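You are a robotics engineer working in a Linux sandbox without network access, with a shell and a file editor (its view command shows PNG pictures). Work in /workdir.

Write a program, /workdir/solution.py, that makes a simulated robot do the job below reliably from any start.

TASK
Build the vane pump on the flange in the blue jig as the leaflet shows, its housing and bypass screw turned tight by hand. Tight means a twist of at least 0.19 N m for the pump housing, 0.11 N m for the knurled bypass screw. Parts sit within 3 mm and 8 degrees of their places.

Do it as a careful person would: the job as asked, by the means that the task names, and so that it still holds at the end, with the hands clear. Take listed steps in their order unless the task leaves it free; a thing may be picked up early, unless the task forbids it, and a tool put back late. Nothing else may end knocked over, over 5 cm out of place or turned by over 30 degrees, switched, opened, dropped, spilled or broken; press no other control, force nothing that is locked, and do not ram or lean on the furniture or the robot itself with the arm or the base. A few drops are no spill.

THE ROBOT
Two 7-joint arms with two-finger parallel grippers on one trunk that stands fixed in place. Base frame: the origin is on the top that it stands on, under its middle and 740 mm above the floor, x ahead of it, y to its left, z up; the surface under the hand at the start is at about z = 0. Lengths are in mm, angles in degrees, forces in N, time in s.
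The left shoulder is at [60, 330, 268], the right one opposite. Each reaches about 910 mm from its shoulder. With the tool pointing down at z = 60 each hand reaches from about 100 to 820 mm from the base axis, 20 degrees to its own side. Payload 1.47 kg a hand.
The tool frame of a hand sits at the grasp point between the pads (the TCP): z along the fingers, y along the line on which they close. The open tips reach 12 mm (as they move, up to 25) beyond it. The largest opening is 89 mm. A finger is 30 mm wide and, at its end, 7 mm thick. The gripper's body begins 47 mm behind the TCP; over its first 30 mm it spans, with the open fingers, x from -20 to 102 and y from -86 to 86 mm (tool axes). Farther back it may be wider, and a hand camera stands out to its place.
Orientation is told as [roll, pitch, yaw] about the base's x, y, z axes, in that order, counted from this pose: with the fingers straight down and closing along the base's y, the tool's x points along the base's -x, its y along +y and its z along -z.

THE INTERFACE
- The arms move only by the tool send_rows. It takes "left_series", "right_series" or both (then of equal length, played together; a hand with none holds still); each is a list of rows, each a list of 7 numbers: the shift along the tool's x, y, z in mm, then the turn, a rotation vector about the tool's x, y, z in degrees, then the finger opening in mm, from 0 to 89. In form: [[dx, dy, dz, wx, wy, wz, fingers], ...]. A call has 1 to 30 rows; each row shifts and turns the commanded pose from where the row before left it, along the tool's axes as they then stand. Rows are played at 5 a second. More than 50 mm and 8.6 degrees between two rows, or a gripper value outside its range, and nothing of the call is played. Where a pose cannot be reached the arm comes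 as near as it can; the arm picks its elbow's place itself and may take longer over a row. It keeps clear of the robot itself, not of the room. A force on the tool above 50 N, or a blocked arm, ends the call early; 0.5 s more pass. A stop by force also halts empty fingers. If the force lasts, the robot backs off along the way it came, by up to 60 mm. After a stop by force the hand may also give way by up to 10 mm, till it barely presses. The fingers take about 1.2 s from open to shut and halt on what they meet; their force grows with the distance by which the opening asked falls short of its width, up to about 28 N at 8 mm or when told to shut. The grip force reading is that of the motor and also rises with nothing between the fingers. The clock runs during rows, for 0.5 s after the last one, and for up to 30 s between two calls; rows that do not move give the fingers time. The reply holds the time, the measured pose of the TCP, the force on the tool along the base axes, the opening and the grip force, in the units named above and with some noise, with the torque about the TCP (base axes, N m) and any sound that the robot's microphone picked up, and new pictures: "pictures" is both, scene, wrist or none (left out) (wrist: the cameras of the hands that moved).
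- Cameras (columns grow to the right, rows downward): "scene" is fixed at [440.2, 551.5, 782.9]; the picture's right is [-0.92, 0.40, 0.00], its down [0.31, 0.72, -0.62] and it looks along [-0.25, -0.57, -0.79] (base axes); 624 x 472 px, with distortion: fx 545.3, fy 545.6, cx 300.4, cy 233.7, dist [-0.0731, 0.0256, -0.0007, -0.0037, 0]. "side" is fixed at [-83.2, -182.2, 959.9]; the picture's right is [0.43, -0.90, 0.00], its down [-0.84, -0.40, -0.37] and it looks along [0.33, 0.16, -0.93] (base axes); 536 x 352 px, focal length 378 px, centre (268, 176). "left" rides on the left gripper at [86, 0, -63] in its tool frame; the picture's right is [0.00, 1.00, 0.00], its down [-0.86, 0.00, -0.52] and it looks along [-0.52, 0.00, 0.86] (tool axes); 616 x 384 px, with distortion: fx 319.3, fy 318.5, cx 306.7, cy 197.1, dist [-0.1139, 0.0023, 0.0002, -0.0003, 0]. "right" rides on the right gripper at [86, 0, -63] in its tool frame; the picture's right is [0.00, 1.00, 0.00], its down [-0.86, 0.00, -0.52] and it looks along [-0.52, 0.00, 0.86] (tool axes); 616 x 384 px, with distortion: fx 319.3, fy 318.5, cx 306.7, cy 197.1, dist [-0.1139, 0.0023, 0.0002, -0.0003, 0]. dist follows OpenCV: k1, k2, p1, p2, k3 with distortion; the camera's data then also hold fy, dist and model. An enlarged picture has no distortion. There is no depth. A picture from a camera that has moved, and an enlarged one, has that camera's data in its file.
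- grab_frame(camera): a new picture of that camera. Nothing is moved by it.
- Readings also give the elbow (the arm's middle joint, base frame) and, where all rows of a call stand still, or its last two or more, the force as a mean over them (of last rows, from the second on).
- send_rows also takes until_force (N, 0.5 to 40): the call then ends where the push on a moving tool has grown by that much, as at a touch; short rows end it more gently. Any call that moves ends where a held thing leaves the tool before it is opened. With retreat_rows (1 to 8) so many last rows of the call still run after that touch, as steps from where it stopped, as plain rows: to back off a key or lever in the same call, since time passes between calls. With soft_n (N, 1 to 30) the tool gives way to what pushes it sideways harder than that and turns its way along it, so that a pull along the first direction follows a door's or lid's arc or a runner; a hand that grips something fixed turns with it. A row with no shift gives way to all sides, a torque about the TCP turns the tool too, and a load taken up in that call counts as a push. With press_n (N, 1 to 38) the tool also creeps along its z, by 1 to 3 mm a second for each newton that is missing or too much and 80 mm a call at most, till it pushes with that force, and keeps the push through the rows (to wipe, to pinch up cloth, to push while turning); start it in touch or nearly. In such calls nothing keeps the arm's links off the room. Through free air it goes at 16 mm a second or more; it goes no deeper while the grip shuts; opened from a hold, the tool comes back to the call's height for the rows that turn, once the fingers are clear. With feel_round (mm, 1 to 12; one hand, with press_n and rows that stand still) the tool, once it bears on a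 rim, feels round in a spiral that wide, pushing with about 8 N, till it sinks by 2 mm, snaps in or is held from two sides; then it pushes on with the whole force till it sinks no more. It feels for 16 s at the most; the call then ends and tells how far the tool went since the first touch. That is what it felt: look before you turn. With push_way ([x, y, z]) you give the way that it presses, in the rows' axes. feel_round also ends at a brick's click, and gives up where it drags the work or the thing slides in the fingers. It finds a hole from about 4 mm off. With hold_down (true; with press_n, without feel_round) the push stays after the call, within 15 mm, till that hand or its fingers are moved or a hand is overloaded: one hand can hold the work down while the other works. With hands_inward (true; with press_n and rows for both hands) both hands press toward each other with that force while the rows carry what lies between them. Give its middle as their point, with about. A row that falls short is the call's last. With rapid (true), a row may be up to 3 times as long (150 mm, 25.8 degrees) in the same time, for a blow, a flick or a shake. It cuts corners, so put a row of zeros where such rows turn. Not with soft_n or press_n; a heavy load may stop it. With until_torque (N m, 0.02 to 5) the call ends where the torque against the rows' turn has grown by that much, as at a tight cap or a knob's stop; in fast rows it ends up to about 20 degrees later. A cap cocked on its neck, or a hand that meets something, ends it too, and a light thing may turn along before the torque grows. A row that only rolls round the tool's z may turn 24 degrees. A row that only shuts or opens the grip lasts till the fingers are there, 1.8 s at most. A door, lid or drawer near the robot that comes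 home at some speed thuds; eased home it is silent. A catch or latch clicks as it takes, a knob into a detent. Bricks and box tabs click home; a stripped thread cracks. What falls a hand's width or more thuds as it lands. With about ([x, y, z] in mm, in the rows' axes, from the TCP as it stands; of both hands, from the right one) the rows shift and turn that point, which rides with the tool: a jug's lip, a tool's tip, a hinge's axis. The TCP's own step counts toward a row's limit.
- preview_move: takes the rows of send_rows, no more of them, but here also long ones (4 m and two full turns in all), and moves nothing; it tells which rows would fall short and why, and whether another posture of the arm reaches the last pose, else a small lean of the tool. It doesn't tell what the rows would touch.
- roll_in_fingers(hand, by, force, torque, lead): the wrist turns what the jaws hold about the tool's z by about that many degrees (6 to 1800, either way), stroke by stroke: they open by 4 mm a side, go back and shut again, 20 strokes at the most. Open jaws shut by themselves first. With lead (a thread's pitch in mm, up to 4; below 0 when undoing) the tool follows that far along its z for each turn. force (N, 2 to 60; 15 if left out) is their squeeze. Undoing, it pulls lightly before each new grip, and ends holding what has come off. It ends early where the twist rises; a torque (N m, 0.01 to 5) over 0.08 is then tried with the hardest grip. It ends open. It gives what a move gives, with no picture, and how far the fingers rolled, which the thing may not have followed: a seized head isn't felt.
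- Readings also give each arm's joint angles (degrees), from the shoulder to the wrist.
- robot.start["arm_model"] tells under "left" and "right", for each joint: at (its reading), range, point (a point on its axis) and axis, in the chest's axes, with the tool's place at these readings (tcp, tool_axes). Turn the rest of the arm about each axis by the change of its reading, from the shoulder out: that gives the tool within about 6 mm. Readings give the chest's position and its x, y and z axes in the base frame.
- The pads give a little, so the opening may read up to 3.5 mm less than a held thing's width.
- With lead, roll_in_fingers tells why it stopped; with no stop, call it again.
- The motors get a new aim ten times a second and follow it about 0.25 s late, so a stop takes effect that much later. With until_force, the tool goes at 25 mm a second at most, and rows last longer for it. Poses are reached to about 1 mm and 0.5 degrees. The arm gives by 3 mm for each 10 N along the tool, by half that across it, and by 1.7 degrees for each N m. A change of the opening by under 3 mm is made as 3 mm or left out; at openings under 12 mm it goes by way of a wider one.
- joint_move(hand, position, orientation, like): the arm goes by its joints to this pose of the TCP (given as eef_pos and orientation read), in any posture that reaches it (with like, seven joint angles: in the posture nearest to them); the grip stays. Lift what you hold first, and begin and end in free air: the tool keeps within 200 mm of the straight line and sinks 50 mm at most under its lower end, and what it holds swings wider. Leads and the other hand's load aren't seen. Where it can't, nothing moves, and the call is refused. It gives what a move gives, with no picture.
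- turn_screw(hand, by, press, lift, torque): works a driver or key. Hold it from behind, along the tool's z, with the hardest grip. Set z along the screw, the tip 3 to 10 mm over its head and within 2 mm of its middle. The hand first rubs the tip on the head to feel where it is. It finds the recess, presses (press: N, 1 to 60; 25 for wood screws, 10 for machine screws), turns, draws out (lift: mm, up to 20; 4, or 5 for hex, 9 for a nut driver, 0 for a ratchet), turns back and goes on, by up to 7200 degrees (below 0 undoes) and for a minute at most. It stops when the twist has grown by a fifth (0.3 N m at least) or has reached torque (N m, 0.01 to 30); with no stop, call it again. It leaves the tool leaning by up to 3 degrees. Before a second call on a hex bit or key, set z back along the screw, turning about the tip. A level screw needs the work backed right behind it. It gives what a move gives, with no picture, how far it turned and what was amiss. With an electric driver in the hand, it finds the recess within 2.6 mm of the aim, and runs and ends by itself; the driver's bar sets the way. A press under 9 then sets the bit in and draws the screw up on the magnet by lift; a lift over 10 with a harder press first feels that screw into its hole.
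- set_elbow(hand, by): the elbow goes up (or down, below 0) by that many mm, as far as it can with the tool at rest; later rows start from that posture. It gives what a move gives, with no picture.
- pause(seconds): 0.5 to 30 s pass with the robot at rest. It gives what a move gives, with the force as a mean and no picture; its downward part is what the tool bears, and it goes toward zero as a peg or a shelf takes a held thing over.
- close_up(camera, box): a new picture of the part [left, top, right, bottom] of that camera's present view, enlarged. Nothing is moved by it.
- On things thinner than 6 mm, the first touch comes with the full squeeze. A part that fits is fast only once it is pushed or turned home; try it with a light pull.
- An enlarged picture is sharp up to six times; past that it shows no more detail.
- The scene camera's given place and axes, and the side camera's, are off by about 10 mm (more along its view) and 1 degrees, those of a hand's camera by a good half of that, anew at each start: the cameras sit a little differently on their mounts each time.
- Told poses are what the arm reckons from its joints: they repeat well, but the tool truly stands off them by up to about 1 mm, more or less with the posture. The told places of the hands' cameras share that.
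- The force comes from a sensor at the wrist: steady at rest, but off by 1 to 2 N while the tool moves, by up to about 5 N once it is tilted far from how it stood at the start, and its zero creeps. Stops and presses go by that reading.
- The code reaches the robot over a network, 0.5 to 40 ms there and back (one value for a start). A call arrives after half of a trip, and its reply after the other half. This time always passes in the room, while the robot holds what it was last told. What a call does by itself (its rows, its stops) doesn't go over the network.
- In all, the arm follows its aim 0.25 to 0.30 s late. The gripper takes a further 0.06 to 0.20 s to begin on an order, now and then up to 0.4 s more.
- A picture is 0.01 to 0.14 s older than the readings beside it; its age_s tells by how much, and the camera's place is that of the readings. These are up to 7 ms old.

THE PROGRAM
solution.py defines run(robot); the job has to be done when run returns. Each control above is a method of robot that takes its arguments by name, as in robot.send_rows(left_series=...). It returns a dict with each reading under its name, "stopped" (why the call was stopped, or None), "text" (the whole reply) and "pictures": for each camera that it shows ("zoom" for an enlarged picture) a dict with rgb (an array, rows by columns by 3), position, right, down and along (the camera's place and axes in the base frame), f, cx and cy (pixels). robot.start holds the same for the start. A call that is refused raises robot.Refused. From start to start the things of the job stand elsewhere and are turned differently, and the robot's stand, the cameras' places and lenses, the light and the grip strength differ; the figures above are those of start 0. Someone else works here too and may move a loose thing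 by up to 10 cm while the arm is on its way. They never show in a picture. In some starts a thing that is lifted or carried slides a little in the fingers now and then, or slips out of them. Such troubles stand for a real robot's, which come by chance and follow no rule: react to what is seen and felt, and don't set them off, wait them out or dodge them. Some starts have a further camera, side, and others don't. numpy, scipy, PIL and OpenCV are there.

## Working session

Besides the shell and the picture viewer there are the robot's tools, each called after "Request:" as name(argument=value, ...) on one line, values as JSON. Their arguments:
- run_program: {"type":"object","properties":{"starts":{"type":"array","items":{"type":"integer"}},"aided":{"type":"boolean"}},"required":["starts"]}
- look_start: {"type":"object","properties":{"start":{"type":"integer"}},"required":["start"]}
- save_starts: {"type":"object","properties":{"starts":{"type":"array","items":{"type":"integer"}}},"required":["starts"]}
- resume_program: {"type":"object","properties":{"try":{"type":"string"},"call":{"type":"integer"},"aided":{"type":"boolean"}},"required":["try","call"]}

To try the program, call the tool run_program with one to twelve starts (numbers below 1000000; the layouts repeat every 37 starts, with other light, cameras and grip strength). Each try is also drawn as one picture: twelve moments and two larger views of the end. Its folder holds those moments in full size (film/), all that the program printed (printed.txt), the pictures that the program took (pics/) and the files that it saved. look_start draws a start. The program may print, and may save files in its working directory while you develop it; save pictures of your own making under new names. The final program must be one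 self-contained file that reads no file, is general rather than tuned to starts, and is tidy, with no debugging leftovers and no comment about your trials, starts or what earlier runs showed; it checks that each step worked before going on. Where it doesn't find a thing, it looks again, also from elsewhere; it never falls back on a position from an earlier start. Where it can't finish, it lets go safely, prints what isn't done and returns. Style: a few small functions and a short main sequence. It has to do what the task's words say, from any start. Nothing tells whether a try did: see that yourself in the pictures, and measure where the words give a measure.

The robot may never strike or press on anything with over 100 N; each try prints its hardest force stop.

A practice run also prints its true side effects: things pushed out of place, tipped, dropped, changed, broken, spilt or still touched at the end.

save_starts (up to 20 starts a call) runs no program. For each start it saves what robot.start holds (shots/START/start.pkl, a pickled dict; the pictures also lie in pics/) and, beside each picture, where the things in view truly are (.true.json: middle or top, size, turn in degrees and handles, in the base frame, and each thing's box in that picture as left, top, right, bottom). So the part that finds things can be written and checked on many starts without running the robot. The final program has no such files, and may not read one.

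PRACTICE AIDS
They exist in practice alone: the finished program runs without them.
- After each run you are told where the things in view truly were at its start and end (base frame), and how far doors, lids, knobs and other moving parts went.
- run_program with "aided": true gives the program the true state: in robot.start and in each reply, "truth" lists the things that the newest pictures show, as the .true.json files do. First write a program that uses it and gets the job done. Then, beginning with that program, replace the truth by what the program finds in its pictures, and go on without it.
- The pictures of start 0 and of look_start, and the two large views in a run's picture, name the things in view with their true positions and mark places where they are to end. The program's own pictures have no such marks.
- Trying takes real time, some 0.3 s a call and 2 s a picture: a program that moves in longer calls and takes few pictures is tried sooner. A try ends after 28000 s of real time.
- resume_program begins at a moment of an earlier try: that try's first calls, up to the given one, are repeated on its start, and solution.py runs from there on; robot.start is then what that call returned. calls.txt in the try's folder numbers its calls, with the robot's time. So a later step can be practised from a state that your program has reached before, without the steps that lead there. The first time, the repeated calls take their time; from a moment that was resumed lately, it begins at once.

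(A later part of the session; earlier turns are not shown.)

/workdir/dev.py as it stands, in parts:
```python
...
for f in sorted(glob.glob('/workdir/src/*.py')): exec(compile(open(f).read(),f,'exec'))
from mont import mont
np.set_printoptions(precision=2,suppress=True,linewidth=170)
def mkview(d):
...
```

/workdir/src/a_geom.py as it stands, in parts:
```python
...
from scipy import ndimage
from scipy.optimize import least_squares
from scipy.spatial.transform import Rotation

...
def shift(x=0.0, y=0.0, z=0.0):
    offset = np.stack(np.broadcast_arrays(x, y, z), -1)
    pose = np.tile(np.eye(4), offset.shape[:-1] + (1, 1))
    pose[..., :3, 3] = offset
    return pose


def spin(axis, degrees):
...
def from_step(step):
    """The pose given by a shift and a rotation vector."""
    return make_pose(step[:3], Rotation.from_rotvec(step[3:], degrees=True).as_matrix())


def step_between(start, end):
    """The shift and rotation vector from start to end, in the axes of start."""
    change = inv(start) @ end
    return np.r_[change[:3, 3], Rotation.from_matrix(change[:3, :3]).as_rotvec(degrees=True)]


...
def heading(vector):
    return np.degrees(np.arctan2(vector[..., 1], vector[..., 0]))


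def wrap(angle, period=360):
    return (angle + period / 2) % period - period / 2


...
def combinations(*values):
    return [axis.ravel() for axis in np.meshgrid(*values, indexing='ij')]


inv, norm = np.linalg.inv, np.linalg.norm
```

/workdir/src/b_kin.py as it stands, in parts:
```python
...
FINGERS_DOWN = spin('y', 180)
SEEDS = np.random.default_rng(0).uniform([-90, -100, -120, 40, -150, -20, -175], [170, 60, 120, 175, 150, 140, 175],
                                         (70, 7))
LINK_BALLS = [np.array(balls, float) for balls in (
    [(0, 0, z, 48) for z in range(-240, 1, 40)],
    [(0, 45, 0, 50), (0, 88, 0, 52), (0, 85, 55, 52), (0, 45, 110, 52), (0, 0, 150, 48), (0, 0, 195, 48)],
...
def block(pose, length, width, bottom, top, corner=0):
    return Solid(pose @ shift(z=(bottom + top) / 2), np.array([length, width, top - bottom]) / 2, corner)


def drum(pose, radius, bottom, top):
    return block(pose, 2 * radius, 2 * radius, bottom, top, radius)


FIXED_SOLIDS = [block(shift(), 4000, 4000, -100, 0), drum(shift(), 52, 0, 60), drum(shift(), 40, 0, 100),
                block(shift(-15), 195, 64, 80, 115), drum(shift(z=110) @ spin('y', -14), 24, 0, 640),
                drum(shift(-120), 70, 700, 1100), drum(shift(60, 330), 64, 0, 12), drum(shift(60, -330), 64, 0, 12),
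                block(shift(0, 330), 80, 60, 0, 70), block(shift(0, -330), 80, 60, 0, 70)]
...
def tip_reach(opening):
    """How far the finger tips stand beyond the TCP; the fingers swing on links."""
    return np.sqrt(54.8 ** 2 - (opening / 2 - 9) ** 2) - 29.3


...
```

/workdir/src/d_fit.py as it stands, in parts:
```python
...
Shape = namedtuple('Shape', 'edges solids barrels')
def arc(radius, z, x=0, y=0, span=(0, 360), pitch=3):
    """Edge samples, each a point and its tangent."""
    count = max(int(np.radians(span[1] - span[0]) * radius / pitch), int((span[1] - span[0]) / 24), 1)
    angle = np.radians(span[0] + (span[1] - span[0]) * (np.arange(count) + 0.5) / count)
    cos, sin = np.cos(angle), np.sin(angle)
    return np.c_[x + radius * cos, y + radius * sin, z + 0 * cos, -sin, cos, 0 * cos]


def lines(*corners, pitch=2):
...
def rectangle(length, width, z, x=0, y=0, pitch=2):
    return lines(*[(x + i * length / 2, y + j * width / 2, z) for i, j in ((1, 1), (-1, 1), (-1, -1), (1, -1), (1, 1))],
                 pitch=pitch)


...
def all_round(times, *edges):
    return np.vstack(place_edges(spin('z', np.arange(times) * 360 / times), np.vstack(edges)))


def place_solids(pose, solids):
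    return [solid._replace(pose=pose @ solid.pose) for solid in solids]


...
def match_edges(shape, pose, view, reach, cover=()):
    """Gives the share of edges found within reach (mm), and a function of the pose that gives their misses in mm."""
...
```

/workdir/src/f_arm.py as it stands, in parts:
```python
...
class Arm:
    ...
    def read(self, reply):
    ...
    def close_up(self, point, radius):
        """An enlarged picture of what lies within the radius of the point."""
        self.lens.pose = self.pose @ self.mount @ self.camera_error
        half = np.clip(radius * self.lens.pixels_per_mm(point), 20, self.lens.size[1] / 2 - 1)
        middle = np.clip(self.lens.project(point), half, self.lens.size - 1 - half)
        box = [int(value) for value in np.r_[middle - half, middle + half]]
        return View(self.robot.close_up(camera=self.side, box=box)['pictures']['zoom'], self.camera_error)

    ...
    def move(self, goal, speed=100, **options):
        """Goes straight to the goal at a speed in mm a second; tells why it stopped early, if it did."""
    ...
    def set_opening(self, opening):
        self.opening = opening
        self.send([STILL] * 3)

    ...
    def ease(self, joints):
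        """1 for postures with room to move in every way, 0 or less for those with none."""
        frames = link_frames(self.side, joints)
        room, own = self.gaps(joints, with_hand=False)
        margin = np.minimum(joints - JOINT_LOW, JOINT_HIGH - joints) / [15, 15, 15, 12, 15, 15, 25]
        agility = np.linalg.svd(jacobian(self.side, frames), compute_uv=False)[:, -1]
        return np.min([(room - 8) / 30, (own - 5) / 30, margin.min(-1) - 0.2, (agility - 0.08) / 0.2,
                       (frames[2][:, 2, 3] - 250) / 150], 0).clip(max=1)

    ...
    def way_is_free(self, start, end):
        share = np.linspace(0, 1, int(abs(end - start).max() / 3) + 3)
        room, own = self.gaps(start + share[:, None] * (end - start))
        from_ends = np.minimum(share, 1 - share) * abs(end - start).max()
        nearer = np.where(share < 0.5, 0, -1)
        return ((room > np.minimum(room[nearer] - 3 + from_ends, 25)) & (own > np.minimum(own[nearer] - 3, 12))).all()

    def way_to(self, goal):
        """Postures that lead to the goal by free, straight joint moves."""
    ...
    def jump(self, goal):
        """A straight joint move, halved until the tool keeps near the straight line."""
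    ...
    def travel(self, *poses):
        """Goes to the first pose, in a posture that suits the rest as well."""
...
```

```bash
cd /workdir
python3 - <<'E'
s=open('src/b_kin.py').read()
a=s.index('SEEDS =');b=s.index('LINK_BALLS =')
s=s[:a]+'''SEEDS = np.random.default_rng(0).uniform([-90, -100, -120, 40, -150, -20, -175], [170, 60, 120, 175, 150, 140, 175],
                                         (60, 7))
SEEDS = np.vstack([SEEDS, np.transpose(combinations([0, 90], -15, [-40, 40], 168, [-150, 150], -28, [-120, 0, 120]))])
'''+s[b:]
open('src/b_kin.py','w').write(s)
s=open('src/a_geom.py').read()
s=s.replace("from scipy.optimize import least_squares\n","")
open('src/a_geom.py','w').write(s)
s=open('src/f_arm.py').read()
s=s.replace("(own - 5) / 30","(own - 13) / 30").replace("own[nearer] - 3, 12","own[nearer] - 3, 25")
open('src/f_arm.py','w').write(s)
s=open('dev.py').read()
s=s.replace("from mont import mont","from mont import mont\nfrom scipy.optimize import least_squares")
open('dev.py','w').write(s)
E
cat >> src/d_fit.py <<'E'

def robust_fit(misses, start, leeway, reach):
    """Moves the values to where the misses are least; the values themselves spread about zero by the leeway."""
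    base = misses(start)
    slopes = np.array([(misses(start + nudge) - base) / 1e-3 for nudge in 1e-3 * np.eye(len(start))]).T
    stiffness, change = np.diag(1 / np.square(leeway)), 0 * start
    for _ in range(4):
        weighted = slopes.T / (1 + ((base + slopes @ change) / (0.3 * reach)) ** 2) / (0.3 + 0.4 * reach) ** 2
        change = -np.linalg.solve(weighted @ slopes + stiffness, weighted @ base + stiffness @ start)
    return start + change


def refine(shape, pose, views, leeway, reach=3, fine=0.45, cover=()):
    """Fits the shape's edges to the views; gives its pose and the share of edges that are seen there."""
    step = np.zeros(6)
    for reach in np.geomspace(reach, fine, 6).repeat(2):
        shares, misses = zip(*[match_edges(shape, pose @ from_step(step), view, reach, cover) for view in views])
        step = robust_fit(lambda trial: np.concatenate([miss(pose @ from_step(trial)) for miss in misses]),
                          step, np.resize(np.repeat(leeway, 6 // len(leeway)), 6), reach)
    return pose @ from_step(step), np.mean(shares)

E
cat > src/e_parts.py <<'E'

# ---------------------------------------------------------------- the things of the job

Kind = namedtuple('Kind', 'name shape height width turns')
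HERE = np.eye(4)
PIN_X, PIN_TOP, FLANGE_TOP, PORT_X, PORT_TOP = 23.75, 81, 44, 70.2, 32.3


def mirrored(*edges):
    return np.vstack([np.vstack(edges), np.vstack(edges) * [1, -1, 1, 1, -1, 1]])


def hexagon(radius, z):
    return all_round(6, lines((radius, 0, z), (radius / 2, radius * 0.866, z)))


JIG = Kind('jig', Shape(
    np.vstack([arc(27.8, 44), arc(39, 25.2), arc(38, 26.5), arc(15.55, 31.8, PORT_X, pitch=2), arc(6.4, 32.3, PORT_X),
               arc(5.35, 30.8, PORT_X), rectangle(179.9, 120.6, 11, 17, pitch=5), arc(2.6, 82),
               all_round(2, arc(1.05, 81, PIN_X), lines((10.6, 36, 30), (10.6, 56.4, 30), (-10.6, 56.4, 30), (-10.6, 36, 30))),
               mirrored(lines((36, 11.8, 28.4), (58, 11.8, 28.4)), lines((38, 13.6, 26), (60, 13.6, 26)))]),
    [block(shift(17), 180, 120, 0, 11), drum(HERE, 38.5, 0, 25), drum(HERE, 33.5, 0, 32), drum(HERE, 28.3, 0, 43.5),
     drum(shift(PORT_X), 15.4, 0, 30.5), block(shift(3), 128, 24, 0, 27.5), block(shift(0, 46), 21, 21, 0, 30),
     block(shift(0, -46), 21, 21, 0, 30), drum(shift(0, 48), 6, 0, 35), drum(shift(0, -48), 6, 0, 35),
     block(spin('z', 45), 8, 8, 0, 73.5), drum(HERE, 3.5, 0, 82),
     drum(shift(PIN_X), 2, 0, PIN_TOP), drum(shift(-PIN_X), 2, 0, PIN_TOP)],
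    [(PIN_X, 1.95, 44, 80), (-PIN_X, 1.95, 44, 80), (0, 3.5, 74, 81)]), 82, 0, 1)
PLATE = Kind('end plate', Shape(
    np.vstack([arc(27.8, 9), arc(28.3, 0.5), arc(7.1, 9),
               all_round(2, arc(3.2, 9, PIN_X), arc(2.35, 8.1, PIN_X), arc(12.2, 9, span=(55, 125), pitch=1.2),
                         arc(17.45, 9, span=(55, 125), pitch=1.2), mirrored(lines((7, 10, 9), (10, 14.3, 9), pitch=1)))]),
    [drum(HERE, 28.2, 0, 8)], [(0, 28.4, 1, 8)]), 9, 57, 2)
RING = Kind('cam ring', Shape(
    np.vstack([arc(27.7, 22), arc(28.3, 0.5), arc(20.3, 22), all_round(2, arc(3.2, 22, PIN_X), arc(2.35, 21.1, PIN_X))]),
    [drum(HERE, 28.2, 0, 21)], [(0, 28.4, 1, 21)]), 22, 57, 2)
ROTOR = Kind('rotor', Shape(
    np.vstack([rectangle(9.6, 9.6, 22, pitch=1.5), all_round(
        4, arc(17.6, 22, span=(10, 80), pitch=2), arc(17.9, 0.3, span=(10, 80)),
        lines((17.5, 2.45, 22), (7, 2.45, 22), (7, -2.45, 22), (17.5, -2.45, 22), pitch=1.4))]),
    [drum(HERE, 17.8, 0, 22)], []), 22, 36, 4)
VANE = Kind('vane', Shape(
    np.vstack([rectangle(10.6, 3.6, 21.5, pitch=1), rectangle(10.6, 3.6, 0.5, pitch=1),
               all_round(2, mirrored(lines((5.3, 1.8, 0), (5.3, 1.8, 22), pitch=1)))]),
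    [block(HERE, 10.8, 3.8, 0.4, 21.6)], []), 22, 4, 2)
HOUSING = Kind('housing', Shape(
    np.vstack([arc(31, 55), arc(33, 53), arc(33.2, 0.5), hexagon(17.4, 69)]),
    [drum(HERE, 33, 0, 53), drum(HERE, 31, 0, 55), drum(HERE, 17, 0, 69)], [(0, 33.3, 1, 52)]), 69, 67, 6)
SCREW = Kind('bypass screw', Shape(
    np.vstack([arc(7.5, 30, pitch=1), arc(12, 29.8, pitch=2), arc(12, 14, pitch=1.5), arc(4.3, 0.3, pitch=1)]),
    [drum(HERE, 12, 14, 30), drum(HERE, 4.4, 0, 14)], [(0, 12, 14, 30), (0, 4.6, 0, 14)]), 30, 24, 24)

E
cat > /tmp/tail.py <<'E'
class Bench:
    def solids(s): return FIXED_SOLIDS+[block(shift(400)@spin('y',30)@shift(150),300,1000,-100,310),block(shift(250),600,1200,0,85),block(shift(1200),1000,3000,0,2000)]
import time,pickle
def run(robot):
    np.set_printoptions(precision=2,suppress=True,linewidth=170)
    b=Bench();L=Arm(robot,'left',b);R=Arm(robot,'right',b);L.other=R;R.other=L
    L.camera_error=from_step(np.array([-1.17,0.21,4.24,-0.39,0.38,0.48]));R.camera_error=from_step(np.array([-4.75,-2.74,0.61,-0.24,0.13,-0.07]))
    J=shift(250,29.5)@spin('z',-90)
    S=[];done=[]
    def keep(tag,v): S.append((tag,{k:a for k,a in v.__dict__.items() if k!='tones'}));pickle.dump(dict(S=S),open('save.pkl','wb'))
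    def park(A):
        for q in A.way_to(np.array([-60,-20,0,110,0,80,-90.]))[1:]: A.jump(q)
    def look(A,K,T,rad,tag,cover=(),lee=(3,3)):
        v=A.close_up((T@shift(z=K.height*.6))[:3,3],rad);T2,sh=refine(K.shape,T,[v],lee,cover=cover);keep((tag,K.name,T2,cover),v);print(tag,K.name,step_between(T,T2),round(sh,2));return T2
    def fingers(A):
        return [block(A.pose@shift(0,s*(A.width/2+7)),32,15,-50,tip_reach(A.width)+.5) for s in(1,-1)]
    def job(A,K,c,yaw,hyaw,tipz,seat,pyaw):
        print('=====',K.name)
        T=shift(*c)@spin('z',yaw);A.set_opening(K.width+16)
        G=lambda T:shift(*T[:3,3])@shift(z=tipz+tip_reach(K.width))@spin('z',hyaw)@FINGERS_DOWN
        A.travel(shift(z=120)@G(T),G(T));A.move(shift(z=55)@G(T))
        T=look(A,K,T,K.width/2+12,'pick',lee=(3,3,.3,.5,.5,3),cover=[block(T,40,40,0,10)] if K is VANE else ())
        print(A.move(G(T),until_force=6));A.set_opening(max(K.width-10,0));print('grip',A.width,A.force,step_between(A.aim,A.pose))
        H=inv(A.pose)@T;H[1,3]=0
        A.move(shift(z=130)@A.aim);print('lifted',A.width,A.force)
        seats=[seat@spin('z',360*k/K.turns) for k in range(K.turns)]
        seat=min(seats,key=lambda s:abs(wrap(heading(-(J@s@inv(H))[:3,0])-pyaw)))
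        up=86-seat[2,3]
        A.travel(shift(z=up+45)@J@seat@inv(H),J@seat@inv(H));A.move(shift(z=up+8)@J@seat@inv(H))
        P=look(A,K,A.pose@H,K.width/2+8,'held',fingers(A),(1,2));
        if K is not VANE: H=inv(A.pose)@P
        J2=look(A,JIG,J,70,'jig',fingers(A)+place_solids(P,K.shape.solids)+done,(2,.3))
        goal=shift(*J2[:3,3])@spin('z',heading(J2[:3,0]))@seat@inv(H)
        A.move(shift(z=up)@goal)
        for z in np.r_[np.arange(up-4,0,-3),-3]:
            st=A.move(shift(z=z)@goal,speed=10,until_force=6);print(round(z,1),step_between(goal,A.pose),A.force,A.moment,st and st[:60])
            if st: break
        keep(('down',K.name,A.pose@H,()),A.close_up((J@shift(z=60))[:3,3],45))
        if K is HOUSING: return
        A.set_opening(K.width+8);A.move(shift(z=70)@A.aim)
        look(A,K,J2@seat,32,'after');A.move(shift(z=30)@A.aim)
        done.extend(place_solids(J@seat,K.shape.solids))
    park(R)
    job(L,PLATE,(250,318,8),176,-4,2,shift(z=44),-90)
    park(L)
    job(R,ROTOR,(23,200,0),97,97-45+20,9,shift(z=53)@spin('z',45),0)
    job(R,RING,(342,46,0),49,0,6,shift(z=53),0)
    for k,c in enumerate([(190,-184,8),(195,-224,8),(199,-264,8),(204,-303,8)]):
        job(R,VANE,c,7,7,15,shift(z=53)@spin('z',45+90*k)@shift(13.3),0)
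    job(R,PLATE,(127,21,0),-1,180,2,shift(z=75),90)
E
cat src/*.py /tmp/tail.py > solution.py
```

```text
(no output)
```

Request:
run_program(starts=[0], aided=true)

```text
start 0: the program crashed; ended at 19 s after 11 calls; force stops 0; side effects: wp plate0 is still touched; picture: runs/009_start0/film.png
truly, at the start (base frame, mm): carbon end plate middle [250.0, 318.0, 13.0], turned 176.0 degrees; slotted rotor middle [23.0, 200.0, 11.0], turned 97.0 degrees; cam ring middle [342.0, 46.0, 11.0], turned 49.0 degrees; carbon vane middle [190.0, -184.0, 19.0], turned 7.0 degrees; carbon vane middle [195.0, -224.0, 19.0], turned 7.0 degrees; carbon vane middle [199.0, -264.0, 19.0], turned 7.0 degrees; carbon vane middle [204.0, -303.0, 19.0], turned 7.0 degrees; carbon end plate middle [127.0, 21.0, 5.0], turned -1.0 degrees; pump housing middle [346.0, -117.0, 38.0], turned -59.0 degrees; knurled bypass screw middle [277.0, -256.0, 20.0], turned -39.0 degrees; leaflet middle [513.0, -60.0, 133.0], turned -91.0 degrees; kitting board middle [250.0, -238.0, 12.0], turned -83.0 degrees; brass elbow middle [541.0, -476.0, 12.0], turned -83.0 degrees; kitting board middle [250.0, 231.0, 4.0], turned -92.0 degrees; brass elbow middle [590.0, -476.0, 12.0], turned 167.0 degrees; brass elbow middle [541.0, -525.0, 12.0], turned 178.0 degrees
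truly, at the end (base frame, mm): carbon end plate middle [251.0, 316.0, 143.0], turned 176.0 degrees; slotted rotor middle [23.0, 200.0, 11.0], turned 97.0 degrees; cam ring middle [342.0, 46.0, 11.0], turned 49.0 degrees; carbon vane middle [190.0, -184.0, 19.0], turned 7.0 degrees; carbon vane middle [195.0, -224.0, 19.0], turned 7.0 degrees; carbon vane middle [199.0, -264.0, 19.0], turned 7.0 degrees; carbon vane middle [204.0, -303.0, 19.0], turned 7.0 degrees; carbon end plate middle [127.0, 21.0, 5.0], turned -1.0 degrees; pump housing middle [346.0, -117.0, 38.0], turned -59.0 degrees; knurled bypass screw middle [277.0, -256.0, 20.0], turned -39.0 degrees; kitting board middle [250.0, 231.0, 4.0], turned -92.0 degrees
===== end plate
pick end plate [-0.26  1.66 -0.21 -0.   -0.18  0.27] 0.86
None
grip 57.3 [-0.5  0.2  0.6] [ 0.33 -0.15  0.21 -0.   -0.1  -0.1 ]
lifted 57.3 [-0.2  0.  -0.6]
Traceback (most recent call last):
  File "solution.py", line 585, in run
    job(L,PLATE,(250,318,8),176,-4,2,shift(z=44),-90)
    ~~~^^^^^^^^^^^^^^^^^^^^^^^^^^^^^^^^^^^^^^^^^^^^^^
  File "solution.py", line 570, in job
    A.travel(shift(z=up+45)@J@seat@inv(H),J@seat@inv(H));A.move(shift(z=up+8)@J@seat@inv(H))
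    ~~~~~~~~^^^^^^^^^^^^^^^^^^^^^^^^^^^^^^^^^^^^^^^^^^^^
  File "solution.py", line 534, in travel
    self.jump(joints)
    ~~~~~~~~~^^^^^^^^
  File "solution.py", line 516, in jump
    self.jump((self.joints + goal) / 2)
    ~~~~~~~~~^^^^^^^^^^^^^^^^^^^^^^^^^^
  File "solution.py", line 523, in jump
    raise Trouble(f'the {self.side} arm cannot go there: {refusal}') from None
<run_path>.Trouble: the left arm cannot go there: it found no way there; nothing moved
```

```bash
cd /workdir && ls && cat src/a_geom.py src/b_kin.py
```

```text
dev.py
kin0.py
lib0.py
m_jig.py
m_parts.py
m_reach.py
mont.py
pics
runs
shots
solution.py
src
start0
summ.py
"""Builds the vane pump: end plate, rotor, cam ring, four vanes, end plate, housing, bypass screw.

Poses are 4 x 4 matrices in the base frame, in mm and degrees; most helpers also take stacks of them.
"""
from collections import namedtuple

import cv2
import numpy as np
from scipy import ndimage
from scipy.spatial.transform import Rotation


class Trouble(Exception):
    """A step did not work."""


# ---------------------------------------------------------------- poses

def shift(x=0.0, y=0.0, z=0.0):
    offset = np.stack(np.broadcast_arrays(x, y, z), -1)
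    pose = np.tile(np.eye(4), offset.shape[:-1] + (1, 1))
    pose[..., :3, 3] = offset
    return pose


def spin(axis, degrees):
    angle = np.radians(degrees)
    i, j = {'x': (1, 2), 'y': (2, 0), 'z': (0, 1)}[axis]
    pose = shift(0 * angle)
    pose[..., i, i] = pose[..., j, j] = np.cos(angle)
    pose[..., j, i], pose[..., i, j] = np.sin(angle), -np.sin(angle)
    return pose


def make_pose(position, rotation):
    pose = shift(*position)
    pose[:3, :3] = rotation
    return pose


def from_step(step):
    """The pose given by a shift and a rotation vector."""
    return make_pose(step[:3], Rotation.from_rotvec(step[3:], degrees=True).as_matrix())


def step_between(start, end):
    """The shift and rotation vector from start to end, in the axes of start."""
    change = inv(start) @ end
    return np.r_[change[:3, 3], Rotation.from_matrix(change[:3, :3]).as_rotvec(degrees=True)]


def place_points(pose, points):
    return np.asarray(points, float) @ np.swapaxes(pose[..., :3, :3], -1, -2) + pose[..., None, :3, 3]


def lean(pose):
    """The angle between the pose's z and straight up."""
    return np.degrees(np.arccos(np.clip(pose[..., 2, 2], -1, 1)))


def heading(vector):
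    return np.degrees(np.arctan2(vector[..., 1], vector[..., 0]))


def wrap(angle, period=360):
    return (angle + period / 2) % period - period / 2


def unit(vector):
    return vector / (norm(vector, axis=-1, keepdims=True) + 1e-12)


def combinations(*values):
    return [axis.ravel() for axis in np.meshgrid(*values, indexing='ij')]


inv, norm = np.linalg.inv, np.linalg.norm


# ---------------------------------------------------------------- the robot's shape and reach

Solid = namedtuple('Solid', 'pose half corner')
SIDES = {'left': 1, 'right': -1}
JOINT_LOW = np.array([-175, -116, -175, -3, -175, -95, -175])
JOINT_HIGH = np.array([175, 118, 175, 181, 175, 178, 175])
FINGERS_DOWN = spin('y', 180)
SEEDS = np.random.default_rng(0).uniform([-90, -100, -120, 40, -150, -20, -175], [170, 60, 120, 175, 150, 140, 175],
                                         (60, 7))
SEEDS = np.vstack([SEEDS, np.transpose(combinations([0, 90], -15, [-40, 40], 168, [-150, 150], -28, [-120, 0, 120]))])
LINK_BALLS = [np.array(balls, float) for balls in (
    [(0, 0, z, 48) for z in range(-240, 1, 40)],
    [(0, 45, 0, 50), (0, 88, 0, 52), (0, 85, 55, 52), (0, 45, 110, 52), (0, 0, 150, 48), (0, 0, 195, 48)],
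    [(-40, 0, -55, 48), (0, 0, 0, 50)],
    [(0, -75, 0, 48), (-35, -70, 45, 48), (-70, -35, 90, 48), (-77, 0, 135, 44), (-77, 0, 180, 42)],
    [(0, 0, -125, 42), (0, 35, -85, 42), (0, 52, -45, 38), (0, 52, 0, 38)],
    [(0, 0, 0, 42), (-40, 0, 0, 48), (-76, 0, -10, 46), (-76, 0, 35, 44), (-76, 0, 75, 42)])]


def block(pose, length, width, bottom, top, corner=0):
    return Solid(pose @ shift(z=(bottom + top) / 2), np.array([length, width, top - bottom]) / 2, corner)


def drum(pose, radius, bottom, top):
    return block(pose, 2 * radius, 2 * radius, bottom, top, radius)


FIXED_SOLIDS = [block(shift(), 4000, 4000, -100, 0), drum(shift(), 52, 0, 60), drum(shift(), 40, 0, 100),
                block(shift(-15), 195, 64, 80, 115), drum(shift(z=110) @ spin('y', -14), 24, 0, 640),
                drum(shift(-120), 70, 700, 1100), drum(shift(60, 330), 64, 0, 12), drum(shift(60, -330), 64, 0, 12),
                block(shift(0, 330), 80, 60, 0, 70), block(shift(0, -330), 80, 60, 0, 70)]


def gap_to_solids(balls, solids):
    """The least gap between each set of balls (x, y, z, radius) and the solids."""
    gap = np.full(balls.shape[:-2], 1000.0)
    for solid in solids:
        beyond = abs(place_points(inv(solid.pose), balls[..., :3])) - solid.half
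        across = beyond[..., :2] + solid.corner
        across = norm(np.maximum(across, 0), axis=-1) + np.minimum(across.max(-1), 0) - solid.corner
        above = beyond[..., 2]
        distance = np.where((across > 0) & (above > 0), np.hypot(across, above), np.maximum(across, above))
        gap = np.minimum(gap, (distance - balls[..., 3]).min(-1))
    return gap


def gap_between_balls(first, second):
    first, second = first[..., :, None, :], second[..., None, :, :]
    return (norm(first[..., :3] - second[..., :3], axis=-1) - first[..., 3] - second[..., 3]).min((-1, -2))


def place_balls(pose, balls):
    middles = place_points(pose, balls[:, :3])
    return np.concatenate([middles, np.broadcast_to(balls[:, 3:], middles.shape[:-1] + (1,))], -1)


def tip_reach(opening):
    """How far the finger tips stand beyond the TCP; the fingers swing on links."""
    return np.sqrt(54.8 ** 2 - (opening / 2 - 9) ** 2) - 29.3


def hand_balls(opening):
    tip, pad = tip_reach(opening), opening / 2
    half = [(x, pad + 3.5, tip - 3.5, 3.5) for x in (-12, -4, 4, 12)]
    half += [(x, pad + 7, tip - back, 7) for x in (-8, 8) for back in (17, 29, 42)]
    half += [(0, pad + 15, tip - 57, 13), (0, pad + 31, tip - 80, 13), (0, 29, -73, 27), (0, 15, -110, 36)]
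    half += [(x, y, -55, 8) for x in (-16, 16) for y in (15, 45)]
    middle = [(0, 0, -73, 27), (0, 0, -145, 40), (97, 0, -82, 22), (65, 0, -110, 14), (-42, 0, -102, 27)]
    return np.vstack([half, np.array(half) * [1, -1, 1, 1], middle])


def link_frames(side, joints):
    """The frames of the six links and of the tool."""
    sign = -SIDES[side]
    angle = np.moveaxis(joints * np.array([sign, 1, sign, 1, sign, 1, sign]), -1, 0)
    frames = [shift(60, -330 * sign, 268) @ spin('z', angle[0])]
    for link in (spin('y', angle[1]), spin('z', angle[2]) @ shift(52.5, 0, 293), spin('y', angle[3]),
                 shift(-77.5, 0, 342.5) @ spin('z', angle[4]), spin('y', angle[5]),
                 shift(-76, 0, 246.8) @ spin('z', angle[6] + 180)):
        frames.append(frames[-1] @ link)
    return frames


def link_balls(side, frames):
    return [place_balls(frame, balls * [1, -SIDES[side], 1, 1]) for frame, balls in zip(frames, LINK_BALLS)]


def jacobian(side, frames):
    """The tool's shift (in units of 300 mm) and turn for a turn of each joint."""
    axes = np.stack([frame[..., :3, 1] if k % 2 else -SIDES[side] * frame[..., :3, 2]
                     for k, frame in enumerate(frames)], -2)
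    points = np.stack([frames[k][..., :3, 3] for k in (0, 0, 0, 3, 4, 4, 6)], -2)
    return np.swapaxes(np.concatenate([np.cross(axes, points[..., 6:, :] - points) / 300, axes], -1), -1, -2)


def solve_joints(side, pose, seeds):
    """The postures that the seeds lead to with the tool at the pose, and which of them got there."""
    joints = np.array(seeds, float).reshape(-1, 7)
    for _ in range(30):
        frames = link_frames(side, joints)
        turn = Rotation.from_matrix(pose[:3, :3] @ np.swapaxes(frames[6][:, :3, :3], 1, 2)).as_rotvec()
        error = np.c_[(pose[:3, 3] - frames[6][:, :3, 3]) / 300, turn]
        if abs(error).max() < 1e-4:
            break
        rates = jacobian(side, frames)
        back = np.swapaxes(rates, 1, 2)
        step = np.degrees(back @ np.linalg.solve(rates @ back + 1e-3 * np.eye(6), error[..., None]))[..., 0]
        joints = np.clip(joints + step / np.maximum(1, abs(step).max(1, keepdims=True) / 25),
                         JOINT_LOW + 2, JOINT_HIGH - 2)
    return joints, norm(error, axis=1) < 1e-3
```

```bash
cd /workdir && cat src/c_view.py src/d_fit.py src/e_parts.py
```

```text
# ---------------------------------------------------------------- pictures

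class View:
    """A picture with its camera; error is how the camera truly stands off its told pose."""

    def __init__(self, picture, error=np.eye(4)):
        self.rgb = np.ascontiguousarray(picture['rgb'], np.uint8)
        self.tones = np.log(self.rgb.astype(np.float32) + 30)
        axes = Rotation.from_matrix(np.c_[picture['right'], picture['down'], picture['along']]).as_matrix()
        self.told = make_pose(picture['position'], axes)
        self.pose = self.told @ error
        self.focal = np.array([picture['f'], picture.get('fy', picture['f'])])
        self.centre = np.array([picture['cx'], picture['cy']]) - 0.5
        self.size = np.array(self.rgb.shape[1::-1])
        self.dist = picture.get('dist')

    def project(self, points):
        """The pixels of points in the base frame; points far out of sight land far outside."""
        local = (points - self.pose[:3, 3]) @ self.pose[:3, :3]
        flat = local[..., :2] / np.maximum(local[..., 2:], 1e-3)
        if self.dist is not None:
            spread = np.minimum((flat ** 2).sum(-1, keepdims=True), 2.2)
            flat = flat * (1 + self.dist[0] * spread + self.dist[1] * spread ** 2)
        return flat * self.focal + self.centre

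    def shows(self, points, border=0):
        pixels = self.project(points)
        return ((pixels >= border) & (pixels <= self.size - 1 - border)).all(-1)

    def pixels_per_mm(self, point):
        return self.focal[0] / max((point - self.pose[:3, 3]) @ self.pose[:3, 2], 1)

    def colours(self, points):
        """The colours seen at a grid of points."""
        return cv2.remap(self.rgb, self.project(points).astype(np.float32), None, cv2.INTER_LINEAR)


# ---------------------------------------------------------------- fitting known shapes to pictures

Shape = namedtuple('Shape', 'edges solids barrels')


def arc(radius, z, x=0, y=0, span=(0, 360), pitch=3):
    """Edge samples, each a point and its tangent."""
    count = max(int(np.radians(span[1] - span[0]) * radius / pitch), int((span[1] - span[0]) / 24), 1)
    angle = np.radians(span[0] + (span[1] - span[0]) * (np.arange(count) + 0.5) / count)
    cos, sin = np.cos(angle), np.sin(angle)
    return np.c_[x + radius * cos, y + radius * sin, z + 0 * cos, -sin, cos, 0 * cos]


def lines(*corners, pitch=2):
    samples = []
    for start, end in zip(np.array(corners, float), np.array(corners[1:], float)):
        count = max(int(norm(end - start) / pitch), 2)
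        points = np.linspace(start, end, count + 2)[1:-1]
        samples.append(np.c_[points, np.tile(unit(end - start), (count, 1))])
    return np.vstack(samples)


def rectangle(length, width, z, x=0, y=0, pitch=2):
    return lines(*[(x + i * length / 2, y + j * width / 2, z) for i, j in ((1, 1), (-1, 1), (-1, -1), (1, -1), (1, 1))],
                 pitch=pitch)


def place_edges(pose, edges):
    return np.concatenate([place_points(pose, edges[:, :3]), edges[:, 3:] @ np.swapaxes(pose[..., :3, :3], -1, -2)], -1)


def all_round(times, *edges):
    return np.vstack(place_edges(spin('z', np.arange(times) * 360 / times), np.vstack(edges)))


def place_solids(pose, solids):
    return [solid._replace(pose=pose @ solid.pose) for solid in solids]


def in_plain_sight(points, eye, solids):
    steps = np.r_[1.5, 3, np.arange(5, 130, 3.5)][:, None]
    rays = points[:, None] + unit(eye - points)[:, None] * steps
    return gap_to_solids(np.concatenate([rays, 0 * rays[..., :1]], -1), solids) > -0.3


def visible_edges(shape, pose, view, cover=()):
    """The shape's edges, with the outlines of its barrels, that neither the shape nor the cover hides."""
    eye = (inv(pose) @ view.pose)[:3, 3]
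    edges = [shape.edges]
    for x, radius, bottom, top in shape.barrels:
        aside = np.degrees(np.arccos(min(radius / np.hypot(eye[0] - x, eye[1]), 1)))
        for angle in heading(eye - [x, 0, 0]) + np.array([aside, -aside] if aside > 45 else []):
            edges.append(place_edges(shift(x) @ spin('z', angle), lines((radius, 0, bottom), (radius, 0, top))))
    edges = np.vstack(edges)
    edges = edges[view.shows(place_points(pose, edges[:, :3]), 4)]
    edges = edges[abs((unit(eye - edges[:, :3]) * edges[:, 3:]).sum(1)) < 0.96]
    return edges[in_plain_sight(edges[:, :3], eye, shape.solids + place_solids(inv(pose), cover))]


def edge_pixels(view, edges):
    """The pixels of edge samples, and the edges' normals there."""
    pixels = view.project(edges[..., :3])
    return pixels, unit(view.project(edges[..., :3] + 0.1 * edges[..., 3:]) - pixels)[..., ::-1] * [1, -1]


def find_edges(view, edges, reach):
    """For edge samples, the nearest strong edge within reach (pixels): its place, its normal and whether it is there."""
    pixels, normals = edge_pixels(view, edges)
    across = np.arange(-int(reach) - 5, int(reach) + 6, dtype=float)
    grid = (pixels[:, None, None] + across[:, None, None] * normals[:, None, None]
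            + np.arange(-2, 3)[:, None] * (normals[:, ::-1] * [1, -1])[:, None, None])
    strips = cv2.remap(view.tones, grid.reshape(len(edges), -1, 2).astype(np.float32), None, cv2.INTER_LINEAR,
                       borderMode=cv2.BORDER_REPLICATE).reshape(*grid.shape[:3], 3).mean(2)
    slope = norm(ndimage.gaussian_filter1d(strips, 1, axis=1, order=1), axis=2)
    before, here, after = slope[:, :-2], slope[:, 1:-1], slope[:, 2:]
    offsets = across[1:-1] + 0.5 * (before - after) / np.minimum(before - 2 * here + after, -1e-9)
    merit = np.sqrt(here) * np.exp(-(offsets / reach) ** 2)
    merit *= (here >= before) & (here > after) & (here > 0.012) & (abs(offsets) <= reach)
    offset = np.take_along_axis(offsets, merit.argmax(1)[:, None], 1)
    return pixels + offset * normals, normals, merit.max(1) > 0


def match_edges(shape, pose, view, reach, cover=()):
    """Gives the share of edges found within reach (mm), and a function of the pose that gives their misses in mm."""
    edges = visible_edges(shape, pose, view, cover)
    if len(edges) < 10:
        return 0, lambda trial: np.zeros(0)
    scale = view.pixels_per_mm(place_points(pose, edges[:, :3]).mean(0))
    pixels, normals, found = find_edges(view, place_edges(pose, edges), max(reach * scale, 1.5))
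    points, pixels, normals = edges[found, :3], pixels[found], normals[found]
    return found.mean(), lambda trial: ((view.project(place_points(trial, points)) - pixels) * normals).sum(1) / scale


def robust_fit(misses, start, leeway, reach):
    """Moves the values to where the misses are least; the values themselves spread about zero by the leeway."""
    base = misses(start)
    slopes = np.array([(misses(start + nudge) - base) / 1e-3 for nudge in 1e-3 * np.eye(len(start))]).T
    stiffness, change = np.diag(1 / np.square(leeway)), 0 * start
    for _ in range(4):
        weighted = slopes.T / (1 + ((base + slopes @ change) / (0.3 * reach)) ** 2) / (0.3 + 0.4 * reach) ** 2
        change = -np.linalg.solve(weighted @ slopes + stiffness, weighted @ base + stiffness @ start)
    return start + change


def refine(shape, pose, views, leeway, reach=3, fine=0.45, cover=()):
    """Fits the shape's edges to the views; gives its pose and the share of edges that are seen there."""
    step = np.zeros(6)
    for reach in np.geomspace(reach, fine, 6).repeat(2):
        shares, misses = zip(*[match_edges(shape, pose @ from_step(step), view, reach, cover) for view in views])
        step = robust_fit(lambda trial: np.concatenate([miss(pose @ from_step(trial)) for miss in misses]),
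                          step, np.resize(np.repeat(leeway, 6 // len(leeway)), 6), reach)
    return pose @ from_step(step), np.mean(shares)


# ---------------------------------------------------------------- the things of the job

Kind = namedtuple('Kind', 'name shape height width turns')
HERE = np.eye(4)
PIN_X, PIN_TOP, FLANGE_TOP, PORT_X, PORT_TOP = 23.75, 81, 44, 70.2, 32.3


def mirrored(*edges):
    return np.vstack([np.vstack(edges), np.vstack(edges) * [1, -1, 1, 1, -1, 1]])


def hexagon(radius, z):
    return all_round(6, lines((radius, 0, z), (radius / 2, radius * 0.866, z)))


JIG = Kind('jig', Shape(
    np.vstack([arc(27.8, 44), arc(39, 25.2), arc(38, 26.5), arc(15.55, 31.8, PORT_X, pitch=2), arc(6.4, 32.3, PORT_X),
               arc(5.35, 30.8, PORT_X), rectangle(179.9, 120.6, 11, 17, pitch=5), arc(2.6, 82),
               all_round(2, arc(1.05, 81, PIN_X), lines((10.6, 36, 30), (10.6, 56.4, 30), (-10.6, 56.4, 30), (-10.6, 36, 30))),
               mirrored(lines((36, 11.8, 28.4), (58, 11.8, 28.4)), lines((38, 13.6, 26), (60, 13.6, 26)))]),
    [block(shift(17), 180, 120, 0, 11), drum(HERE, 38.5, 0, 25), drum(HERE, 33.5, 0, 32), drum(HERE, 28.3, 0, 43.5),
     drum(shift(PORT_X), 15.4, 0, 30.5), block(shift(3), 128, 24, 0, 27.5), block(shift(0, 46), 21, 21, 0, 30),
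     block(shift(0, -46), 21, 21, 0, 30), drum(shift(0, 48), 6, 0, 35), drum(shift(0, -48), 6, 0, 35),
     block(spin('z', 45), 8, 8, 0, 73.5), drum(HERE, 3.5, 0, 82),
     drum(shift(PIN_X), 2, 0, PIN_TOP), drum(shift(-PIN_X), 2, 0, PIN_TOP)],
    [(PIN_X, 1.95, 44, 80), (-PIN_X, 1.95, 44, 80), (0, 3.5, 74, 81)]), 82, 0, 1)
PLATE = Kind('end plate', Shape(
    np.vstack([arc(27.8, 9), arc(28.3, 0.5), arc(7.1, 9),
               all_round(2, arc(3.2, 9, PIN_X), arc(2.35, 8.1, PIN_X), arc(12.2, 9, span=(55, 125), pitch=1.2),
                         arc(17.45, 9, span=(55, 125), pitch=1.2), mirrored(lines((7, 10, 9), (10, 14.3, 9), pitch=1)))]),
    [drum(HERE, 28.2, 0, 8)], [(0, 28.4, 1, 8)]), 9, 57, 2)
RING = Kind('cam ring', Shape(
    np.vstack([arc(27.7, 22), arc(28.3, 0.5), arc(20.3, 22), all_round(2, arc(3.2, 22, PIN_X), arc(2.35, 21.1, PIN_X))]),
    [drum(HERE, 28.2, 0, 21)], [(0, 28.4, 1, 21)]), 22, 57, 2)
ROTOR = Kind('rotor', Shape(
    np.vstack([rectangle(9.6, 9.6, 22, pitch=1.5), all_round(
        4, arc(17.6, 22, span=(10, 80), pitch=2), arc(17.9, 0.3, span=(10, 80)),
        lines((17.5, 2.45, 22), (7, 2.45, 22), (7, -2.45, 22), (17.5, -2.45, 22), pitch=1.4))]),
    [drum(HERE, 17.8, 0, 22)], []), 22, 36, 4)
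VANE = Kind('vane', Shape(
    np.vstack([rectangle(10.6, 3.6, 21.5, pitch=1), rectangle(10.6, 3.6, 0.5, pitch=1),
               all_round(2, mirrored(lines((5.3, 1.8, 0), (5.3, 1.8, 22), pitch=1)))]),
    [block(HERE, 10.8, 3.8, 0.4, 21.6)], []), 22, 4, 2)
HOUSING = Kind('housing', Shape(
    np.vstack([arc(31, 55), arc(33, 53), arc(33.2, 0.5), hexagon(17.4, 69)]),
    [drum(HERE, 33, 0, 53), drum(HERE, 31, 0, 55), drum(HERE, 17, 0, 69)], [(0, 33.3, 1, 52)]), 69, 67, 6)
SCREW = Kind('bypass screw', Shape(
    np.vstack([arc(7.5, 30, pitch=1), arc(12, 29.8, pitch=2), arc(12, 14, pitch=1.5), arc(4.3, 0.3, pitch=1)]),
    [drum(HERE, 12, 14, 30), drum(HERE, 4.4, 0, 14)], [(0, 12, 14, 30), (0, 4.6, 0, 14)]), 30, 24, 24)
```

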